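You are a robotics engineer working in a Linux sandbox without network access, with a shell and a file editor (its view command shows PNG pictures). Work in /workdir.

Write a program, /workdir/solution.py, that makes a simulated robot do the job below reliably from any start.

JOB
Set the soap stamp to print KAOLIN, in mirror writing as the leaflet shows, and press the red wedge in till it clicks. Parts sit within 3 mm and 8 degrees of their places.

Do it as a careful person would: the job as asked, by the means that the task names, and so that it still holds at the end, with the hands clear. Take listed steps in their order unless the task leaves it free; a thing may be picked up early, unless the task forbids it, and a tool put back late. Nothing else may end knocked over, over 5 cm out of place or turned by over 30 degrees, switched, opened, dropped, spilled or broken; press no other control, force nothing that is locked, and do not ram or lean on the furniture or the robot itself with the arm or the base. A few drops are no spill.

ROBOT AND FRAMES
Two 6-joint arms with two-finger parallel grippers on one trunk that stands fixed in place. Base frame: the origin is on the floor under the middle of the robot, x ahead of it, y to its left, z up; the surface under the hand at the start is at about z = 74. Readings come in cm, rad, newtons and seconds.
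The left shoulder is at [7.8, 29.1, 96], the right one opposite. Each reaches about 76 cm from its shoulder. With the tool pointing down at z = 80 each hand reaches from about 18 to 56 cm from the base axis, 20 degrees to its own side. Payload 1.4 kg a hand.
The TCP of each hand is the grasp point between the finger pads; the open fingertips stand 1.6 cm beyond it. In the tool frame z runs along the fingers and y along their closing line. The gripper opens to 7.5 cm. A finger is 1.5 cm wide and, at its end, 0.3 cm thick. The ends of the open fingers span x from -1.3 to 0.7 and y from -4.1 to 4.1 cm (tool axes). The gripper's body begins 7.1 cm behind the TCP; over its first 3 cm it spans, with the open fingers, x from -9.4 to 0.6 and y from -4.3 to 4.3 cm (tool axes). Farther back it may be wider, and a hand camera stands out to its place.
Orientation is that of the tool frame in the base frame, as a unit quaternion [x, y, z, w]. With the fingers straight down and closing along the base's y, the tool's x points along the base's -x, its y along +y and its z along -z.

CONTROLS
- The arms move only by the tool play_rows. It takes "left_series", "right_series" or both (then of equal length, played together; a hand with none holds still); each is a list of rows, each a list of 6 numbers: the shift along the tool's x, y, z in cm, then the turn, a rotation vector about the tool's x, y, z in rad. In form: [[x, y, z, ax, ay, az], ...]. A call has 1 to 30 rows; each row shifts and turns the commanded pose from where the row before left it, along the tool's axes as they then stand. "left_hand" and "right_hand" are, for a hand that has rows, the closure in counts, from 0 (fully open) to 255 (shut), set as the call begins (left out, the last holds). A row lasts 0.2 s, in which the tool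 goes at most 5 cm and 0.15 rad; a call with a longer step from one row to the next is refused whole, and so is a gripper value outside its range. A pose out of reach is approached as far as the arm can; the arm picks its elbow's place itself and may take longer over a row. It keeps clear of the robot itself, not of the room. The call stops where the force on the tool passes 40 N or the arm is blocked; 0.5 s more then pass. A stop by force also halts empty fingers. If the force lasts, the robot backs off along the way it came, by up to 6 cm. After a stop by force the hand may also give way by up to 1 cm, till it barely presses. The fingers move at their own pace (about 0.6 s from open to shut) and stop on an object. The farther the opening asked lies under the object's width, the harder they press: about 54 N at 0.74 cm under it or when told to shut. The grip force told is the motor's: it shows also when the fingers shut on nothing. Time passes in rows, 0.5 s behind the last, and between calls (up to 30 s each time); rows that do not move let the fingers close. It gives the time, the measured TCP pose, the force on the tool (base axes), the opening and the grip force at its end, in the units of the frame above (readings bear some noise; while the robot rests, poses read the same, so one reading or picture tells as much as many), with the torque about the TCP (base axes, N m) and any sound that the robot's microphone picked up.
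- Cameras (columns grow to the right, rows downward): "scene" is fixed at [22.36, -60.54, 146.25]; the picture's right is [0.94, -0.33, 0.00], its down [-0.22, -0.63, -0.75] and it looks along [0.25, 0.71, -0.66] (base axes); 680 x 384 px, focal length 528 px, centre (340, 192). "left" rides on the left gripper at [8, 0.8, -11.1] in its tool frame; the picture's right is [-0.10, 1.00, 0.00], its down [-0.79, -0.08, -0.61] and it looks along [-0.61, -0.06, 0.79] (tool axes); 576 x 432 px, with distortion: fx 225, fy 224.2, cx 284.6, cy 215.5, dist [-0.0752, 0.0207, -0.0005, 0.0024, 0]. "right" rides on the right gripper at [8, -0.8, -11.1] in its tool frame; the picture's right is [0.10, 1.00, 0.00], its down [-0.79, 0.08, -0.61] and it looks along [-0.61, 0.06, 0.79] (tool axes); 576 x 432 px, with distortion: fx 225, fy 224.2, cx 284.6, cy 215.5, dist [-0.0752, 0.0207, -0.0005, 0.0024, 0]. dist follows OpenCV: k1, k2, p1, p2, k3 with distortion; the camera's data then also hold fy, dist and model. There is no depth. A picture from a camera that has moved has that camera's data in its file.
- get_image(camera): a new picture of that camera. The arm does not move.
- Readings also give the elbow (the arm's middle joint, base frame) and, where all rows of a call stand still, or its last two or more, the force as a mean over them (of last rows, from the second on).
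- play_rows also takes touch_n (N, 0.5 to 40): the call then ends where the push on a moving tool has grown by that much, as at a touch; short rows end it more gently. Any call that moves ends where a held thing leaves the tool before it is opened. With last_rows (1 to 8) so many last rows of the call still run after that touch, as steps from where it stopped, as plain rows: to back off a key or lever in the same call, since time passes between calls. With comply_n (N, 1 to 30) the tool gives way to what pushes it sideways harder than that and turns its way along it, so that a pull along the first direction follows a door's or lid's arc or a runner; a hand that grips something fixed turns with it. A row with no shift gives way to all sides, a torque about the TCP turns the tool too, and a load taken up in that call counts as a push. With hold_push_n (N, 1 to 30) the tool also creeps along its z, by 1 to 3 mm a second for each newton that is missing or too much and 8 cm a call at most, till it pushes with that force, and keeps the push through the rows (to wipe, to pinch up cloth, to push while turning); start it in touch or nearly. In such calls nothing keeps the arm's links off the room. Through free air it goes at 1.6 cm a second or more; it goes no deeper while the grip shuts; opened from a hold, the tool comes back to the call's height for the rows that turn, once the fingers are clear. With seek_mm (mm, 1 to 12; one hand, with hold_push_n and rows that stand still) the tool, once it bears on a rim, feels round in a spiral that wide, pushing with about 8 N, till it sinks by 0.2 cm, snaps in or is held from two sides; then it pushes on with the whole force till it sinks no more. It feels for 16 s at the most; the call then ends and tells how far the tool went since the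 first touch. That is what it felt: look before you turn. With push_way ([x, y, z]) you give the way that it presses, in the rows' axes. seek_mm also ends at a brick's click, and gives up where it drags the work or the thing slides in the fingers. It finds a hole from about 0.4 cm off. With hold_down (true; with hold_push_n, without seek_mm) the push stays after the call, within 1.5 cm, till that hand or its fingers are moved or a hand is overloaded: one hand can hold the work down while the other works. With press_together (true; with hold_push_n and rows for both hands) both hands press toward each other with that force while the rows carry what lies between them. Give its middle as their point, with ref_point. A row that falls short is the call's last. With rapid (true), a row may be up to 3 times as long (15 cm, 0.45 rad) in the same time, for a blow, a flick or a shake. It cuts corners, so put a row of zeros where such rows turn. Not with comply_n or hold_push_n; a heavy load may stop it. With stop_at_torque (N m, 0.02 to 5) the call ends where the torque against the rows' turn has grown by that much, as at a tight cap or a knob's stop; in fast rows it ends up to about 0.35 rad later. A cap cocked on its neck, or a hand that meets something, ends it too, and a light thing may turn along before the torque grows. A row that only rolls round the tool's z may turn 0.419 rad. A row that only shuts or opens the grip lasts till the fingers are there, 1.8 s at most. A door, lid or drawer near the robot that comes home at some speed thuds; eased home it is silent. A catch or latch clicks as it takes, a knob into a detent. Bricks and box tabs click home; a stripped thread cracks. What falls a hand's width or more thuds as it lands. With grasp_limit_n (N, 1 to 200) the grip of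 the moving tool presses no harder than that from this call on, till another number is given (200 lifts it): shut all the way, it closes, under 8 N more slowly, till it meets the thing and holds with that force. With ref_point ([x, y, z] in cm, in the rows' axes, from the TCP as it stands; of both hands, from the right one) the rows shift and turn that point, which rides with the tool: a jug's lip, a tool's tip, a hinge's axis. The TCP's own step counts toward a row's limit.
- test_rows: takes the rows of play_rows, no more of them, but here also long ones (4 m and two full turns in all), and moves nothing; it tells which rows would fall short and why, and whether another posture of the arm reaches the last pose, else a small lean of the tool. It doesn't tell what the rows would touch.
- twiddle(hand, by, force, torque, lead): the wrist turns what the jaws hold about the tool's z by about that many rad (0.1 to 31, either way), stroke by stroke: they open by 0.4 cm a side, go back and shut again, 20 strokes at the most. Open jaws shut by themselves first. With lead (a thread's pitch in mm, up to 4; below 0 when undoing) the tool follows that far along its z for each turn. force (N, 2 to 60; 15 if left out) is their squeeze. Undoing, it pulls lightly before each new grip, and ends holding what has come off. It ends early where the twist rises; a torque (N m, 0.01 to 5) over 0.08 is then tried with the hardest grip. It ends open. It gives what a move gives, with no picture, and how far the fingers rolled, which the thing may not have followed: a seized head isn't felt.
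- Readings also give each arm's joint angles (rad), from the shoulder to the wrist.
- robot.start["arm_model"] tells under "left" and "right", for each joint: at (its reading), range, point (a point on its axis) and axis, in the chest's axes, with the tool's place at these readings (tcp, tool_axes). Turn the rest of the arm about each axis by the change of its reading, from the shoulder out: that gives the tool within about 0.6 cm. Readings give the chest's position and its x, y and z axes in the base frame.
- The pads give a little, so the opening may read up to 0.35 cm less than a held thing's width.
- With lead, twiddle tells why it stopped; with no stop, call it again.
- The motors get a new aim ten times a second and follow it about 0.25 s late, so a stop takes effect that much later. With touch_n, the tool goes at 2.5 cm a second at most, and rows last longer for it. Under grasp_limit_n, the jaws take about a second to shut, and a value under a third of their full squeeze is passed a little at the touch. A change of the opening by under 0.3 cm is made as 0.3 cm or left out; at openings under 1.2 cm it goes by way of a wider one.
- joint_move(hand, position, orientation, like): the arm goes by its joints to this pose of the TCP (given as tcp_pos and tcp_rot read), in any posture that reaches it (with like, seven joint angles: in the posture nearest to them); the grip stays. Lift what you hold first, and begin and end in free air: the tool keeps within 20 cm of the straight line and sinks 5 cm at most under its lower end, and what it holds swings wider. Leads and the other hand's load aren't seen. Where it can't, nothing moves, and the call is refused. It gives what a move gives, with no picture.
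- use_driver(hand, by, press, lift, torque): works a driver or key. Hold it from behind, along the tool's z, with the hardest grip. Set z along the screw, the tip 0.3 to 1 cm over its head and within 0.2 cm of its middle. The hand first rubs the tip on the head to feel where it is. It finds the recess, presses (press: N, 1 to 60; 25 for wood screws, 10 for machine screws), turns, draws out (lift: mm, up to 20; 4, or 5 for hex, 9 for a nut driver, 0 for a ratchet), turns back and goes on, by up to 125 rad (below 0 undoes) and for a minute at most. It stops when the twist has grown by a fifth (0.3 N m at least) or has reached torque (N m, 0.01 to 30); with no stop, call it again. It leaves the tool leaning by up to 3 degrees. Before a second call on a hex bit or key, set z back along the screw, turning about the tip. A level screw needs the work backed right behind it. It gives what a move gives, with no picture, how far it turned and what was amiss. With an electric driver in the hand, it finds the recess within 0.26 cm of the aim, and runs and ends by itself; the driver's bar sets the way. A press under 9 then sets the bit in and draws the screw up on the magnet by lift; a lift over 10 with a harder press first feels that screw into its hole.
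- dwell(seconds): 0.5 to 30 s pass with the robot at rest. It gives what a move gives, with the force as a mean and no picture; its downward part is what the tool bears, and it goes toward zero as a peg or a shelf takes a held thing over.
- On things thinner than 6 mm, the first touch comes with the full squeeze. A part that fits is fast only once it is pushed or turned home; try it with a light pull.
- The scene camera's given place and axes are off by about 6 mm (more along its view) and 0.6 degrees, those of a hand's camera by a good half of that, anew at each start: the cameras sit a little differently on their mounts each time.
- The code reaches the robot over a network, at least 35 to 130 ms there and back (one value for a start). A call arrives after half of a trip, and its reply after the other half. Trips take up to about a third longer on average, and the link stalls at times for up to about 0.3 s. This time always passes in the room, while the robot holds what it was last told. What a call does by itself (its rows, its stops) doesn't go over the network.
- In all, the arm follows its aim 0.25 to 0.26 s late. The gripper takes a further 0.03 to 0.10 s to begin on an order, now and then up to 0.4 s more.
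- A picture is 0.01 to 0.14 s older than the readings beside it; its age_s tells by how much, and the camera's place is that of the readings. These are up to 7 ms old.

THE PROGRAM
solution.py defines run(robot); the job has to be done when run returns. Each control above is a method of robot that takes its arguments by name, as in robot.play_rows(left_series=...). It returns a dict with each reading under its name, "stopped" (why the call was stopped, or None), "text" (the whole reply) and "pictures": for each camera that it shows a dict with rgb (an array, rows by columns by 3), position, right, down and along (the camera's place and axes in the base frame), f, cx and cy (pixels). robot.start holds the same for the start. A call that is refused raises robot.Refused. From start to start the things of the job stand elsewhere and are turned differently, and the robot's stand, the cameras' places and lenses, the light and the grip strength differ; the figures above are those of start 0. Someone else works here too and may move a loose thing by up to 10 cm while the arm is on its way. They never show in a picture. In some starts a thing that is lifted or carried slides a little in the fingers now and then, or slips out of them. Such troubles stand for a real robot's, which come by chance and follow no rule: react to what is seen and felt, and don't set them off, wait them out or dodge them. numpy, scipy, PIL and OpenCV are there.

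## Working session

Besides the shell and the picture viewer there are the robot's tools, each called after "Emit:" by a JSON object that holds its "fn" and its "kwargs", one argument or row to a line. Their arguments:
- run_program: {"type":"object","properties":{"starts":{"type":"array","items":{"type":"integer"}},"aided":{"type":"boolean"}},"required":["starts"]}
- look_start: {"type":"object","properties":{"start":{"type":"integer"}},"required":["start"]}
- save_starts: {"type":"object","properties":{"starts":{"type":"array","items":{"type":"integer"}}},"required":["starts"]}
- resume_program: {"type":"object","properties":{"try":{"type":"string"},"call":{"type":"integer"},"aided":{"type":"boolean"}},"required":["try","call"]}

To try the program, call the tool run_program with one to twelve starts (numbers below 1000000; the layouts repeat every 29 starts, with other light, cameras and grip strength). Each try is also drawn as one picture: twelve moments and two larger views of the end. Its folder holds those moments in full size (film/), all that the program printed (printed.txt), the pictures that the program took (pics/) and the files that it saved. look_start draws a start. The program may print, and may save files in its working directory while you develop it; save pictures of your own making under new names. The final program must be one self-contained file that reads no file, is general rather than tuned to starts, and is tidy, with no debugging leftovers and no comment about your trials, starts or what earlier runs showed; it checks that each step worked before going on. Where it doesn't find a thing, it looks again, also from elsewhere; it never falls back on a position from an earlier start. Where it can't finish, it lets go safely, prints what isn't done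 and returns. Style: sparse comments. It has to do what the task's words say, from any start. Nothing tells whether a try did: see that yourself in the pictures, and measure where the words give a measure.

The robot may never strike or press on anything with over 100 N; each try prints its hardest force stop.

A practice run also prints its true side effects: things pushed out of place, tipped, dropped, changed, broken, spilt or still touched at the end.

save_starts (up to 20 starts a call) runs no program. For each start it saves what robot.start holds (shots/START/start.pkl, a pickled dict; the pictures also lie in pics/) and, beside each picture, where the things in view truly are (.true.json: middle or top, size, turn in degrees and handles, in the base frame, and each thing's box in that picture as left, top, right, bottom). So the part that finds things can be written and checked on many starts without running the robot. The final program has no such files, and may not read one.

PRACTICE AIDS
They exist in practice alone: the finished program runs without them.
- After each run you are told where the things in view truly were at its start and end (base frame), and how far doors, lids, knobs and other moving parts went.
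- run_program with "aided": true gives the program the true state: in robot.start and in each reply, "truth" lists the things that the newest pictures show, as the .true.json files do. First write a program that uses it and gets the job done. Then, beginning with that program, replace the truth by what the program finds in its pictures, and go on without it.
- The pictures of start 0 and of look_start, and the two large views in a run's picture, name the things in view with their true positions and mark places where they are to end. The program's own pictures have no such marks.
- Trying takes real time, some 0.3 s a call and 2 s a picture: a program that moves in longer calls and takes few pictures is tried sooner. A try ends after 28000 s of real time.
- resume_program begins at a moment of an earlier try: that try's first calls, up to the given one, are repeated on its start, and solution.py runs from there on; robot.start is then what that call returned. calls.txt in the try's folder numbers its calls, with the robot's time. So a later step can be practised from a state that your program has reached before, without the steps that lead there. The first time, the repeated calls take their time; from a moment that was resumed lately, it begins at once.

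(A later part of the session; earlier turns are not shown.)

```bash
cd /workdir && cat src/p6_job.py
```

```text
# ---------------------------------------------------------------- the job

HOVER, GAP, SHOVE = RIM - FLOOR + 0.3, 0.65, 0.7
ASIDES = ((0, 0), (-0.15, 0), (-0.15, 0.18), (-0.15, -0.18), (-0.3, 0), (0.1, 0))
HOLDER_WEIGHT = 5.3
MOST_MOVES, MOST_SETBACKS, MOST_HOLDER_MOVES = 24, 10, 4


class Job:
    def __init__(self, robot):
        self.robot = robot
        self.world = World(robot.start)
        self.planner = Planner(self.world)
        self.arms = {hand: Arm(robot, limb) for hand, limb in self.world.limbs.items()}
        self.busy, self.holder_moves = None, 0

    # ---- looking and travelling

    def look(self, arm, around=None, half=8.0, holder_wanted=False):
        picture = self.robot.get_image(camera=arm.hand)["pictures"][arm.hand]
        area = None if around is None else (np.array(around[:2]), np.broadcast_to(half, 2))
        return self.world.observe(arm.hand, picture, area, holder_wanted)

    def travel(self, arm, T):
        if self.planner.hemmed_in(arm.limb):
            arm.rise(3)
        waypoints = self.planner.route(arm.limb, arm.limb.joints_for(T))
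        if waypoints is None:
            raise Setback("no clear way")
        arm.drive(waypoints, 3.5, pause=1)

    def arrive(self, arm, T, sense=1):
        self.travel(arm, raised(T, 1.5))
        arm.approach(T, sense=sense)

    def park(self):
        if self.busy:
            self.travel(self.busy, high_pose(self.busy.hand, *PARK))
            self.busy = None

    def take(self, hand):
        if self.busy is not self.arms[hand]:
            self.park()
            self.busy = self.arms[hand]
        return self.busy

    def survey(self):
        for hand, arm in self.arms.items():
            self.world.observe(hand, self.robot.start["pictures"][hand], WORK_AREA, True)
            arm.regain(0)
            arm.drive([arm.limb.joints_for(high_pose(hand, *PARK))], 3.5)
        for hand, arm in self.arms.items():
            for entry in SURVEY:
                arm.drive([arm.limb.joints_for(high_pose(hand, *entry))], 3.5, pause=1)
                self.look(arm, *WORK_AREA, True)
            arm.drive([arm.limb.joints_for(high_pose(hand, *PARK))], 3.5)

    def inspect(self, xy, distance, bearing=None, half=12.0):
        """Looks at a place with whichever hand sees it best; tells which parts showed, or None if neither can."""
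        loaded = [hand for hand in HANDS if self.world.on(hand)]
        views = {hand: self.planner.viewpoint(hand, np.array([*xy, TABLE_Z + 1.5]), distance, bearing)
                 for hand in loaded or HANDS}
        hand = max(views, key=lambda hand: views[hand][0] + (self.arms[hand] is self.busy))
        if views[hand][1] is None:
            return None
        arm = self.take(hand)
        self.arrive(arm, views[hand][1])
        return self.look(arm, xy, half, True)

    def examine(self, name, xy):
        """Looks at a thing from three sides, to tell whether it is this part and how it lies."""
        world, sightings = self.world, []
        for bearing in (0, 1.7, -1.7):
            seen = self.inspect(xy, 19, bearing, 6.0)
            if seen is None:
                continue
            near = [other for other in seen if other != HOLDER and norm(world.place(other)[:2, 3] - xy) < 2]
            if set(near) - {WEDGE} or (near and name != WEDGE):
                return
            if not sightings:
                spots = [world.place(name)[:2, 3]] if name in world.parts else [s for s in world.spots if norm(s - xy) < 2]
                if not spots:
                    return
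                xy = spots[0]
            sightings.append(world.sighting(self.busy.limb))
        if sightings and not world.see_fallen(name, xy, sightings):
            world.forget(name)

    def search(self, name):
        """Looks round where the part was last, then over the whole table."""
        world = self.world
        if name in world.parts:
            return
        last = world.last_place.get(name, WORK_AREA[0])
        grid = sorted(product((32, 47, 60), (-16, 0, 16, 30)), key=lambda xy: norm(xy - last))
        examined = []
        for xy in [last] * (name in world.last_place) + [np.array(xy, float) for xy in grid]:
            self.inspect(xy, 30, half=16.0)
            if name == WEDGE and name in world.parts and name in world.last_place:
                self.examine(name, world.place(name)[:2, 3])
            for spot in sorted(world.strays(), key=lambda spot: norm(spot - xy)):
                if name in world.parts or name == HOLDER or norm(spot - xy) > 14:
                    break
                if all(norm(spot - old) > 2.5 for old in examined):
                    examined.append(spot)
                    self.examine(name, spot)
            if name in world.parts:
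                return
        if name != HOLDER and self.rake(name):
            raise Setback(f"the {name} lay in the channel")
        raise Lost(f"the {name} isn't to be found")

    # ---- handling

    def pick(self, name, grip):
        world, arm = self.world, self.take(grip.hand)
        planned = world.place(name)

        def target():
            return world.place(name) @ grip.tool

        def confirm():
            self.arrive(arm, raised(target(), LOOK_RISE))
            setting = TABLE if upright(planned) else HAND
            if not (name in self.look(arm, planned[:3, 3], 7.0) or world.track(arm.limb, name, setting)):
                world.forget(name)
                raise Setback(f"the {name} isn't where it was")
            if far_apart(planned, flipped_like(name, world.place(name), planned)):
                raise Setback(f"the {name} has moved")

        arm.open_to(grip.width + OPEN_BY)
        confirm()
        for attempt in range(4):
            arm.approach(raised(target(), 2.0))
            self.look(arm)
            shown = world.track(arm.limb, name, HAND)
            miss = inv(target())[:3, :3] @ (arm.limb.tool() - raised(target(), 2.0))[:3, 3]
            if not shown and attempt == 0:
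                confirm()
            elif np.all(abs(miss) < (0.17, 0.3, 0.2)):
                break
        arm.line(raised(target(), 2.0), target())
        if arm.limb.tool()[2, 3] > target()[2, 3] + 0.5:
            raise Setback(f"the fingers met something over the {name}")
        arm.squeeze()
        if not SIZE[name].min() - 0.3 < arm.limb.opening < grip.width + 0.2:
            arm.open_to(grip.width + OPEN_BY)
            world.forget(name)
            raise Setback(f"the fingers missed the {name}")
        world.attach(arm.limb, name)
        arm.rise(LOOK_RISE)
        return arm

    def has_slid(self, name, grip):
        held = self.world.local(name)
        return far_apart(flipped_like(name, inv(grip.tool), held), held, 0.7, 0.25)

    def release(self, arm, name, parent, width):
        self.world.detach(name, parent)
        arm.open_to(width + OPEN_BY)
        arm.rise(LOOK_RISE)

    def set_down(self, arm, name, grip):
        world = self.world

        def target():
            T = grip.goal @ grip.tool
            return raised(T, lowest(name, grip.goal) - lowest(name, T @ world.local(name)))

        self.arrive(arm, raised(target(), LOOK_RISE))
        self.look(arm, grip.goal[:3, 3])
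        if self.has_slid(name, grip):
            raise Setback(f"the {name} has slid in the fingers")
        arm.approach(raised(target(), 1.5))
        arm.line(raised(target(), 1.5), raised(target(), -0.15))
        self.release(arm, name, TABLE, grip.width)

    def insert(self, arm, name, grip):
        world = self.world
        gap = world.row_excess(name) / 2 + 0.07 if name == WEDGE else world.row_excess(name) + GAP
        hover, asides = HOVER + 0.3 * (name == WEDGE), list(ASIDES)
        arm.clicked = False

        def target(along, height):
            place = pose(np.add((along, 0, height), (*asides[0], 0))) @ slot(name)
            return world.place(HOLDER) @ place @ grip.goal @ inv(world.local(name))

        def miss():
            """How far the block's foot is from its place."""
            foot = apply(inv(world.place(HOLDER)) @ world.place(name), -SIZE[name][2] / 2 * UP)
            return foot - (slot(name)[0, 3], 0, FLOOR) - (*asides[0], 0)

        def look(in_view=False):
            seen = self.look(arm)
            if (in_view and name not in seen) or self.has_slid(name, grip):
                raise Setback(f"the {name} doesn't sit right in the fingers")
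            for last in ORDER[:ORDER.index(name)][-1:] * (HOLDER in seen):
                world.see_seated(arm.limb, last)
            return HOLDER in seen

        def went_in():
            arm.line(target(gap, hover), target(gap, 0.1))
            if miss()[2] > 0.3:
                arm.rise(-miss()[2])
            if miss()[2] < 0.5 and name != WEDGE:
                arm.line(target(gap, 0.1), target(-SHOVE, np.clip(miss()[2], 0.1, 0.25)), 0.25)
                arm.lower_to(target(0, 0)[2, 3])
            world.belief.loosen(HOLDER, NUDGED / 3)
            return miss()[2] < 0.5

        sense = np.sign(arm.limb.joints_for(target(0, 0))[0] - arm.limb.joints_for(target(1, 0))[0])
        self.arrive(arm, target(gap, SLOT_RISE), sense)
        if not look(True):
            self.find_holder_again()
            self.arrive(arm, target(gap, SLOT_RISE), sense)
            look()
        for slack in np.linspace(0.1, 0.2, 12):
            arm.approach(target(gap, hover), sense=sense)
            if not look() and world.holder_due:
                self.find_holder_again()
                self.arrive(arm, target(gap, SLOT_RISE), sense)
            elif abs(miss()[1]) < slack and abs(miss()[0] - gap) < slack + (0.05 if name == WEDGE else 0.12):
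                if went_in():
                    return self.leave_in_row(arm, name, grip)
                asides.append(asides.pop(0))
        raise Setback(f"the {name} doesn't go into the channel")

    def leave_in_row(self, arm, name, grip):
        self.world.belief.loosen(HOLDER, NUDGED)
        self.release(arm, name, HOLDER, grip.width)

    def unseated(self, letters):
        """Which of these letters don't show in the row, from here or from above."""
        world, holder_shown = self.world, False
        later = (self.inspect(world.place(HOLDER)[:2, 3], 24, bearing) for bearing in (None, 0, 1.5, -1.5))
        for seen in chain([self.look(self.busy)], later):
            if seen and HOLDER in seen:
                holder_shown = True
                letters = [name for name in letters if not world.see_seated(self.busy.limb, name)]
            if not letters:
                break
        if not holder_shown:
            world.forget(HOLDER)
            raise Setback("the holder isn't where it was")
        return letters

    def find_holder_again(self):
        """Looks at the holder from above; any plan is void if it has moved."""
        before = self.world.place(HOLDER)
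        if HOLDER not in (self.inspect(before[:2, 3], 28) or ()):
            self.world.forget(HOLDER)
            raise Setback("the holder isn't where it was")
        if far_apart(before, self.world.place(HOLDER)):
            raise Setback("the holder has moved")

    def grip_at_holder(self, hand, tool, width, force, under=0.35):
        """Closes the fingers at this pose in the holder; tells whether they hold a thing of about this width."""
        world, arm = self.world, self.take(hand)

        def target(height=0.0):
            return raised(world.place(HOLDER) @ tool, height)

        arm.open_to(width + OPEN_BY)
        self.arrive(arm, target(SLOT_RISE))
        if HOLDER not in self.look(arm):
            self.find_holder_again()
            self.arrive(self.take(hand), target(SLOT_RISE))
        for _ in range(4):
            arm.approach(target(1.6))
            self.look(arm)
            if np.all(abs(step_between(target(1.6), arm.limb.tool())[:2]) < (0.2, 0.12)):
                break
        arm.line(target(1.6), target())
        if arm.limb.tool()[2, 3] > target(0.45)[2, 3]:
            raise Setback("the fingers met something at the holder")
        arm.squeeze(force)
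        if width - under < arm.limb.opening < width + 0.15:
            return True
        arm.open_to(width + OPEN_BY)
        return False

    def grip_in_row(self, name, force):
        """Takes hold of a part that stands in the channel."""
        world = self.world
        grip = best_of(self.planner.insertions(name, world.place(HOLDER)))
        if grip is None:
            raise Setback(f"the {name} can't be reached in the holder")
        tool = pose((world.excess(name) + 0.2, 0, 0.25)) @ slot(name) @ grip.tool
        if not self.grip_at_holder(grip.hand, tool, grip.width, force):
            world.forget(name)
            raise Setback(f"the {name} doesn't stand in the channel")
        return self.busy, grip

    def rake(self, name):
        """Feels along the free end of the channel for a stray block, and lifts it out."""
        world = self.world
        grip = best_of(self.planner.insertions(name, world.place(HOLDER)))
        places = np.arange(0.5, CHANNEL_HALF - slot(name)[0, 3], 1.7) + world.row_excess(name)
        for along in places if grip else ():
            if self.grip_at_holder(grip.hand, pose((along, 0, -0.08)) @ slot(name) @ grip.tool, 3.0, GRIP_FORCE, 2.3):
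                world.put(name, grip.hand, inv(grip.tool), IN_HAND)
                self.busy.rise(LOOK_RISE)
                return True
        return False

    def move_holder(self):
        """Carries the holder to a handier place; tells whether there was a way to."""
        world = self.world
        grip = self.planner.carrying() if self.holder_moves < MOST_HOLDER_MOVES else None
        if grip is None:
            return False
        self.holder_moves += 1
        if not self.grip_at_holder(grip.hand, grip.tool, grip.width, 200):
            raise Setback("the fingers missed the holder")
        arm, A, B = self.busy, world.place(HOLDER) @ grip.tool, grip.goal @ grip.tool
        load = HOLDER_WEIGHT, apply(inv(grip.tool), RIM / 2 * UP)
        try:
            arm.line(A, raised(A, CARRY_RISE), load=load)
            arm.line(raised(A, CARRY_RISE), raised(B, CARRY_RISE), 0.8, load=load)
            arm.line(raised(B, CARRY_RISE), raised(B, 3), load=load)
            arm.line(raised(B, 3), B, 0.3)
        finally:
            if arm.command is None:
                arm.regain(0)
                arm.rise(B[2, 3] - arm.limb.tool()[2, 3] if arm.limb.opening > 0.3 else 0)
            world.put(HOLDER, TABLE, resting(HOLDER, arm.limb.tool() @ inv(grip.tool)), ON_TABLE)
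            arm.open_to(grip.width + OPEN_BY)
            arm.rise(LOOK_RISE)
        self.find_holder_again()
        return True

    def close_up(self, name):
        arm, grip = self.grip_in_row(name, GRIP_FORCE)
        T = arm.limb.tool(arm.goal, arm.lean[0])
        arm.line(T, pose(-(self.world.excess(name) + SHOVE) * self.world.place(HOLDER)[:3, 0]) @ T, 0.25)
        arm.lower_to(T[2, 3])
        self.leave_in_row(arm, name, grip)

    def set_part(self, name):
        world = self.world
        for wanted in (HOLDER, name):
            self.search(wanted)
        if world.parts[name].parent == TABLE:
            if not self.planner.handy(world.place(HOLDER), TILTS[:5]) and self.move_holder():
                return False
            grip, straight = self.planner.next_move(name)
            if grip is None:
                self.move_holder()
                raise Setback(f"the {name} can't be gripped")
            (self.insert if straight else self.set_down)(self.pick(name, grip), name, grip)
        elif name != WEDGE and self.unseated([name]):
            world.forget(name)
            raise Setback(f"the {name} isn't in the channel")
        elif world.excess(name) > (0.3 if name == ORDER[-2] else 0.7):
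            self.close_up(name)
        else:
            return True
        return False

    def lock(self):
        """Sets the wedge and pushes it home, held by its sides so that it can't tip."""
        if not self.set_part(WEDGE):
            return False
        if not self.busy.clicked:
            arm, grip = self.grip_in_row(WEDGE, 200)
            arm.press(grip.width + OPEN_BY)
            self.leave_in_row(arm, WEDGE, grip)
            if not arm.clicked:
                raise Setback("the wedge didn't click")
        return True

    def recover(self):
        """Gets the busy hand free and empty."""
        arm, world = self.busy, self.world
        if arm is None:
            return
        if not world.on(arm.hand) and arm.reply[f"{arm.hand}_grasp_force"] > 5:
            arm.open_to(arm.limb.opening + OPEN_BY)
        if arm.command is None:
            arm.regain(2.5)
        elif arm.limb.tool()[2, 3] < TABLE_Z + 6:
            arm.rise(3)
        for name in world.on(arm.hand):
            if arm.limb.opening < 0.7:
                world.forget(name)
                arm.open_to(4)
                continue
            grip = self.planner.unloading(arm.limb, name)
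            if grip is None:
                raise Setback(f"the {name} can't be set down")
            self.set_down(arm, name, grip)

    def persist(self, step, *arguments):
        """Repeats a step until it tells that it is done."""
        setbacks, self.planner.failures = 0, []
        for _ in range(MOST_MOVES):
            try:
                self.recover()
                if step(*arguments):
                    return True
            except (Setback, self.robot.Refused, ArithmeticError, ValueError, cv2.error) as trouble:
                print("Setback:", trouble)
                if self.busy:
                    self.planner.failures.append((self.busy.hand, self.busy.limb.tool()))
                setbacks += 5 if isinstance(trouble, Lost) else 1
                if setbacks >= MOST_SETBACKS:
                    break
        return False

    def withdraw(self):
        self.park()
        return True

    def proofread(self):
        self.search(HOLDER)
        wrong = self.unseated(LETTERS)
        if wrong:
            print("Not done: these letters don't show in their places:", *wrong)
        else:
            print("Done: the stamp reads KAOLIN in mirror writing, and the wedge has clicked.")
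        return True

    def run(self):
        self.survey()
        for k, name in enumerate(LETTERS):
            if not self.persist(self.set_part, name):
                print("Not done: the wedge, and the letters", *LETTERS[k:])
                break
        else:
            if self.persist(self.lock):
                self.persist(self.proofread)
            else:
                print("Not done: the letters are set, but the wedge hasn't clicked.")
        if not self.persist(self.withdraw):
            print("Not done: a hand isn't clear.")


def run(robot):
    Job(robot).run()
```

```bash
cd /workdir && cat src/p5_motion.py && cat src/p1_geom.py
```

```text
# ---------------------------------------------------------------- motion

# A joint starts to follow only once its command leads by this much.
FRICTION = np.array([10, 24, 20, 17, 17, 15]) * 1e-3
STIFFNESS = np.array([80, 80, 80, 10, 10, 10])
REACH = np.array([50, 50, 35, 25, 25, 20])
GRIP_FORCE, HOME_FORCE, MOST_FORCE = 22, 16, 33


class Arm:
    def __init__(self, robot, limb):
        self.robot, self.limb, self.hand = robot, limb, limb.hand
        self.reply = robot.start
        self.command = self.goal = None
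        self.bias, self.lean, self.sag, self.learnt_at = np.zeros((4, 6))
        self.clicked = False

    def call(self, control, **arguments):
        self.reply = getattr(self.robot, control)(**arguments)
        self.limb.read(self.reply)
        for sound in re.findall("snap|click|pop", str(self.reply.get("heard", ""))):
            self.clicked = sound != "pop"

    def rows(self, rows, **options):
        """Whether all rows were played as given."""
        for k in range(0, len(rows), 30):
            self.call("play_rows", **{f"{self.hand}_series": np.round(rows[k:k + 30], 6).tolist()}, **options)
            if self.reply["stopped"] or "as far as the arm can" in self.reply["text"]:
                return False
        return True

    def play(self, commands, **options):
        rows, at = [], self.command
        for T in commands:
            whole = step_between(at, T)
            for left in range(int(max(norm(whole[:3]) / 4, norm(whole[3:]) / 0.13)) + 1, 0, -1):
                rows.append(step_between(at, T) / left)
                at = at @ step(rows[-1])
        self.command = None
        if not self.rows(rows, **options):
            raise Setback(f"the {self.hand} arm stopped: {self.reply['stopped'] or 'out of reach'}")
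        self.command = at

    def regain(self, height):
        """Rises out of any contact and makes the command known again."""
        goal = self.limb.read_pose[2, 3] + height
        for _ in range(8):
            if self.limb.read_pose[2, 3] >= goal:
                break
            self.rows([np.r_[self.limb.read_pose[2, :3] * 0.7, 0, 0, 0]] * 3)
        q = np.clip(self.limb.joints, JOINT_LOW + 0.02, JOINT_HIGH - 0.02)
        T = forward(self.limb.base, q)
        self.call("joint_move", hand=self.hand, position=T[:3, 3].tolist(), like=self.reply[f"{self.hand}_joint angles"],
                  orientation=Rotation.from_matrix(T[:3, :3]).as_quat().tolist())
        self.command, self.goal = T, self.limb.joints
        self.lean, self.sag = np.zeros((2, 6))

    def give(self, q, point=(0, 0, 0)):
        """How far each joint yields to 1 N that pulls down at this point of the tool."""
        return -jacobian(lambda x: apply(forward(self.limb.base, x), point)[2] / 100, q) / STIFFNESS

    def drive(self, waypoints, pace, pause=0, load=(0, (0, 0, 0))):
        """Takes the joint readings through the waypoints, at pace cm a row; load is a weight and its place at the end."""
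        commands = []
        if joint_room(np.array(waypoints)) < 0:
            raise Setback(f"the {self.hand} arm can't reach that far")
        for q in waypoints:
            move = q - self.goal
            lean = np.where(abs(move) > 0.003, np.sign(move), self.lean)
            path = np.linspace(self.goal, q, int(abs(move * REACH).max() / pace) + 2)
            commands += list(path[int(np.all(lean == self.lean)):] + lean * FRICTION)
            commands += commands[-1:] * pause
            self.goal, self.lean = q, lean
        commands += commands[-1:] * 2
        self.limb.sense = self.lean[0]
        sags = np.linspace(self.sag, load[0] * self.give(self.goal, load[1]), len(commands))
        self.sag = sags[-1]
        self.play([forward(self.limb.base, q) for q in np.clip(commands + self.bias - sags, JOINT_LOW, JOINT_HIGH)])

    def line(self, A, B, pace=0.5, **load):
        """Moves the tool straight from where it was sent to, near the true pose A, to the true pose B."""
        whole = step_between(A, B)
        shares = np.linspace(0, 1, int(norm(whole[:3]) / 1.7) + 2)[1:]
        self.drive(self.limb.joints_for(np.array([A @ step(whole * s) for s in shares]), self.lean[0]), pace, **load)

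    def rise(self, height):
        T = self.limb.tool(self.goal, self.lean[0])
        self.line(T, raised(T, height), 0.8)

    def relax(self):
        """Takes the push off whatever the hand bears on."""
        self.goal, self.lean = self.limb.joints, np.zeros(6)
        self.play([forward(self.limb.base, np.clip(self.goal + self.bias, JOINT_LOW, JOINT_HIGH))] * 3)

    def lower_to(self, height):
        """Brings a held block down till it stands, with the tool at about this height."""
        self.relax()
        self.rise(min(height - self.limb.tool()[2, 3], 0) - 0.1)
        self.relax()

    def approach(self, T, height=1.5, sense=1):
        """Comes down to the true pose T with every joint running the same way each time."""
        above, goal = self.limb.joints_for(np.array([raised(T, height), T]), sense)
        way = np.where(abs(goal - above) > 0.003, np.sign(goal - above), 1)
        way[0] = sense
        self.drive([above, np.clip(above - 1.4 * way * FRICTION, JOINT_LOW, JOINT_HIGH), above, goal], 0.6)
        gain = 0.8 if norm(goal - self.learnt_at) > 0.3 else 0.5
        self.bias = np.clip(self.bias + gain * (goal - self.limb.joints), -0.04, 0.04)
        self.learnt_at = goal

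    def open_to(self, width):
        closure = round(255 * max(1 - width / FULL_OPENING, 0))
        if not self.rows(np.zeros((1, 6)), **{f"{self.hand}_hand": closure}):
            self.command = None
            raise Setback(f"the {self.hand} hand didn't open freely")

    def squeeze(self, force=GRIP_FORCE):
        self.play([self.command] * 2, grasp_limit_n=force, **{f"{self.hand}_hand": 255})

    def press(self, opening):
        """Pushes straight down, ever harder, till a click is heard; lets go while it still pushes."""
        base = self.limb.base
        rest, per_newton = inverse(base, self.command), self.give(self.limb.joints)

        def push(*forces):
            self.play([forward(base, np.clip(rest + force * per_newton, JOINT_LOW, JOINT_HIGH)) for force in forces])

        for force in range(6, 40, 3):
            push(force - 1.5, force, force)
            if norm(self.reply[f"{self.hand}_wrist_force"]) > (HOME_FORCE if self.clicked else MOST_FORCE):
                break
        push(*np.linspace(force, 2, 6))
        self.open_to(opening)
        push(0, 0)
"""Sets the soap stamp to print KAOLIN and locks it with the red wedge.

Lengths are in cm, angles in rad, and a pose is a 4x4 matrix. The holder's x runs along its
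channel toward the red end; a part's x is its width, y the letter's up, z its height.
"""
import re
from dataclasses import dataclass
from functools import lru_cache, partial
from itertools import chain, product

import cv2
import numpy as np
from scipy import ndimage
from scipy.spatial.transform import Rotation

inv = np.linalg.inv
norm = np.linalg.norm
deg = np.radians
UP = np.array([0.0, 0.0, 1.0])
HANDS = ("left", "right")
SIDE = {"left": 1, "right": -1}


class Setback(Exception):
    """A step didn't work; the job goes on from a fresh look."""


class Lost(Setback):
    """A search of the whole table found nothing."""


# ---------------------------------------------------------------- poses

def turn(vector):
    return cv2.Rodrigues(np.asarray(vector, float))[0]


def turn_of(R):
    return Rotation.from_matrix(R[:3, :3]).as_rotvec()


def pose(position=(0, 0, 0), R=None):
    T = np.eye(4)
    T[:3, 3] = position
    if R is not None:
        T[:3, :3] = R
    return T


def step(x):
    return pose(x[:3], turn(x[3:6]))


def step_between(A, B):
    D = inv(A) @ B
    return np.r_[D[:3, 3], turn_of(D)]


def far_apart(A, B, distance=1.5, angle=0.2):
    between = step_between(A, B)
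    return norm(between[:3]) > distance or norm(between[3:]) > angle


def spin(angle):
    return pose(R=turn([0, 0, angle]))


def raised(T, height):
    return pose(height * UP) @ T


def apply(T, points):
    return np.asarray(points, float) @ T[:3, :3].T + T[:3, 3]


def heading(T):
    return np.arctan2(T[1, 0], T[0, 0])


def wrap(angle, period=2 * np.pi):
    return (angle + period / 2) % period - period / 2


def jacobian(function, x, h=1e-4):
    y = function(x)
    return np.stack([(function(x + h * e) - y) / h for e in np.eye(len(x))], -1)


def facing(yaw, tilt):
    """Tool axes: fingers down, the camera behind, tipped forward by tilt and turned by yaw."""
    return turn([0, 0, yaw]) @ turn([0, np.pi - tilt, 0])


# ---------------------------------------------------------------- arms

UPPER_ARM, FOREARM, CRANK = 26.4, np.hypot(24.5, 6.0), np.arctan2(6.0, 24.5)
SHOULDER_OUT, WRIST_LINK = 2.0, 7.405
TCP_IN_WRIST = np.array([4.4, 0.0, 16.62])
LEAST_BEND = 0.2
JOINT_LOW = np.array([-2.5, -1.53, 0.36, -1.53, -1.53, -2.05])
JOINT_HIGH = np.array([2.5, 2.05, 3.05, 1.53, 1.53, 2.05])


def forward(base, q):
    """Joints: base, shoulder, elbow, wrist pitch, wrist yaw, wrist roll."""
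    fore = q[1] + q[2] - CRANK
    wrist = np.array([SHOULDER_OUT + UPPER_ARM * np.sin(q[1]) + FOREARM * np.sin(fore), 0,
                      UPPER_ARM * np.cos(q[1]) + FOREARM * np.cos(fore)])
    R = turn([0, q[1] + q[2] + q[3], 0])
    wrist += WRIST_LINK * R[:, 2]
    R = R @ turn([q[4], 0, 0]) @ turn([0, 0, q[5]])
    return pose(base, turn([0, 0, q[0]])) @ pose(wrist + R @ TCP_IN_WRIST, R)


def forearm(base, q):
    """Points along the forearm, from its middle to the wrist."""
    fore, lengths = q[1] + q[2] - CRANK, np.array([0.5, 0.75, 1]) * FOREARM
    out = SHOULDER_OUT + UPPER_ARM * np.sin(q[1]) + lengths * np.sin(fore)
    return base + np.c_[out * np.cos(q[0]), out * np.sin(q[0]), UPPER_ARM * np.cos(q[1]) + lengths * np.cos(fore)]


def inverse(base, T, least_bend=0.0):
    """Joints for one pose or a stack of them; an arm too short stays short at the same height."""
    R = T[..., :3, :3]
    w = T[..., :3, 3] - R @ TCP_IN_WRIST - base
    swing = np.arctan2(w[..., 1], w[..., 0])
    c, s = np.cos(swing)[..., None], np.sin(swing)[..., None]
    out, across = c * R[..., 0, :] + s * R[..., 1, :], c * R[..., 1, :] - s * R[..., 0, :]
    pitch = np.arctan2(out[..., 2], R[..., 2, 2]) % (2 * np.pi)
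    r = np.hypot(w[..., 0], w[..., 1]) - WRIST_LINK * np.sin(pitch) - SHOULDER_OUT
    z = w[..., 2] - WRIST_LINK * np.cos(pitch)
    squares, twice = UPPER_ARM ** 2 + FOREARM ** 2, 2 * UPPER_ARM * FOREARM
    r = np.minimum(r, np.sqrt(np.maximum(squares + twice * np.cos(least_bend) - z * z, 0)))
    bend = np.arccos(np.clip((r * r + z * z - squares) / twice, -1, 1))
    lean = np.arctan2(r, z) - np.arctan2(FOREARM * np.sin(bend), UPPER_ARM + FOREARM * np.cos(bend))
    return np.stack([swing, lean, bend + CRANK, pitch - lean - bend - CRANK,
                     -np.arcsin(np.clip(across[..., 2], -1, 1)),
                     np.arctan2(across[..., 0], across[..., 1])], -1)


def joint_room(q):
    """How far the joints are from their ends; 1 leaves just enough for corrections."""
    return (np.minimum(q - JOINT_LOW, JOINT_HIGH - q) / [0.1, 0.1, 0.24, 0.07, 0.1, 0.1]).min()


# ---------------------------------------------------------------- parts

WEDGE, HOLDER, TABLE, HAND = "wedge", "holder", "table", "hand"
LETTERS = tuple(reversed("KAOLIN"))
ORDER = (*LETTERS, WEDGE)
SYMMETRIC = ("N", "I", "O", WEDGE)
STROKES = {
    "N": [[(-1, 1), (-1, -1), (1, 1), (1, -1)]],
    "I": [[(0, 1), (0, -1)]],
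    "L": [[(1, 1), (1, -1), (-1, -1)]],
    "O": [[(np.cos(a), np.sin(a)) for a in np.linspace(0, 2 * np.pi, 17)]],
    "A": [[(-1, -1), (0, 1), (1, -1)], [(-.7, -.43), (.7, -.43)]],
    "K": [[(1, 1), (1, -1)], [(-1, 1), (1, -.25)], [(.22, .2), (-1, -1)]],
    "E": [[(-1, 1), (1, 1), (1, -1), (-1, -1)], [(1, 0), (-.6, 0)]],
    "T": [[(-1, 1), (1, 1)], [(0, 1), (0, -1)]],
}
GLYPH_HALF, STROKE_RADIUS = np.array([0.43, 0.68]), 0.122
RELIEF = 0.28
SIZE = {name: np.array([1.0 if name == "I" else 1.4, 2.0, 2.4]) for name in STROKES}
SIZE[WEDGE] = np.array([1.4, 2.0, 2.1])
WEDGE_FOOT = np.array([0.3, 0.03, 0.8])

BASE_HALF = np.array([6.3, 2.6])
FRAME_HALF, FRAME_FOOT, RIM = np.array([5.5, 1.82]), 2.25, 3.6
MOUTH_HALF, FLOOR = np.array([4.84, 1.15]), 2.7
CHANNEL_HALF = 4.7
STRIPE, PATCH = (4.95, 5.41, 1.58), (3.42, 4.58, 0.88)


def slot(name):
    """The part's pose in the holder when the row is closed up."""
    before = sum(SIZE[other][0] for other in ORDER[:ORDER.index(name)])
    return pose((before + SIZE[name][0] / 2 - CHANNEL_HALF, 0, FLOOR + SIZE[name][2] / 2))


def box_corners(half, low, high):
    return np.array([(x * half[0], y * half[1], z) for z in (low, high)
                     for x, y in ((-1, -1), (1, -1), (1, 1), (-1, 1))])


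def shoulder(name):
    """Height of the top of the part's flat sides over its middle."""
    return SIZE[name][2] / 2 - (0 if name == WEDGE else RELIEF)


@lru_cache(None)
def solid(name):
    """Corners about the part's middle, and its faces, anticlockwise from outside, top first."""
    half = SIZE[name] / 2
    if name == WEDGE:
        corners = np.r_[box_corners(half[:2] - WEDGE_FOOT[:2], -half[2], 0)[:4],
                        box_corners(half, WEDGE_FOOT[2] - half[2], half[2])]
    else:
        corners = box_corners(half, -half[2], shoulder(name))
    top = len(corners) - 4
    sides = [(k + i, k + (i + 1) % 4, k + 4 + (i + 1) % 4, k + 4 + i)
             for k in range(0, top, 4) for i in range(4)]
    return corners, np.array([range(top, top + 4), (3, 2, 1, 0)] + sides)


def outline(name):
    if name == HOLDER:
        return np.r_[box_corners(BASE_HALF, 0, FRAME_FOOT), box_corners(FRAME_HALF, FRAME_FOOT, RIM)]
    return box_corners(SIZE[name] / 2, -SIZE[name][2] / 2, SIZE[name][2] / 2)


def lowest(name, M):
    return apply(M, solid(name)[0])[:, 2].min()


def glyph_distance(name, x, y):
    best = np.inf
    for line in STROKES[name]:
        points = np.array(line) * GLYPH_HALF
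            d = b - a
            t = np.clip(((x - a[0]) * d[0] + (y - a[1]) * d[1]) / (d @ d), 0, 1)
            best = np.minimum(best, np.hypot(x - a[0] - t * d[0], y - a[1] - t * d[1]))
    return best - STROKE_RADIUS


# ---------------------------------------------------------------- hand

TIP, FINGER_FRONT, PAD, FULL_OPENING = 1.6, 0.57, 0.05, 7.5
# Cuts through a finger: height over its tip, x of its back edge, thickness.
FINGER_CUTS = ((0, -0.68, 0.27), (1.5, -2.2, 0.5), (3.0, -3.9, 0.9), (6.5, -9.0, 3.0))


def finger_pieces(opening, side):
    cuts = [[(x, side * (opening / 2 + PAD + y), TIP - h) for y in (0, thick) for x in (FINGER_FRONT, back)]
            for h, back, thick in FINGER_CUTS]
    return [np.array(a + b) for a, b in zip(cuts, cuts[1:])]
```

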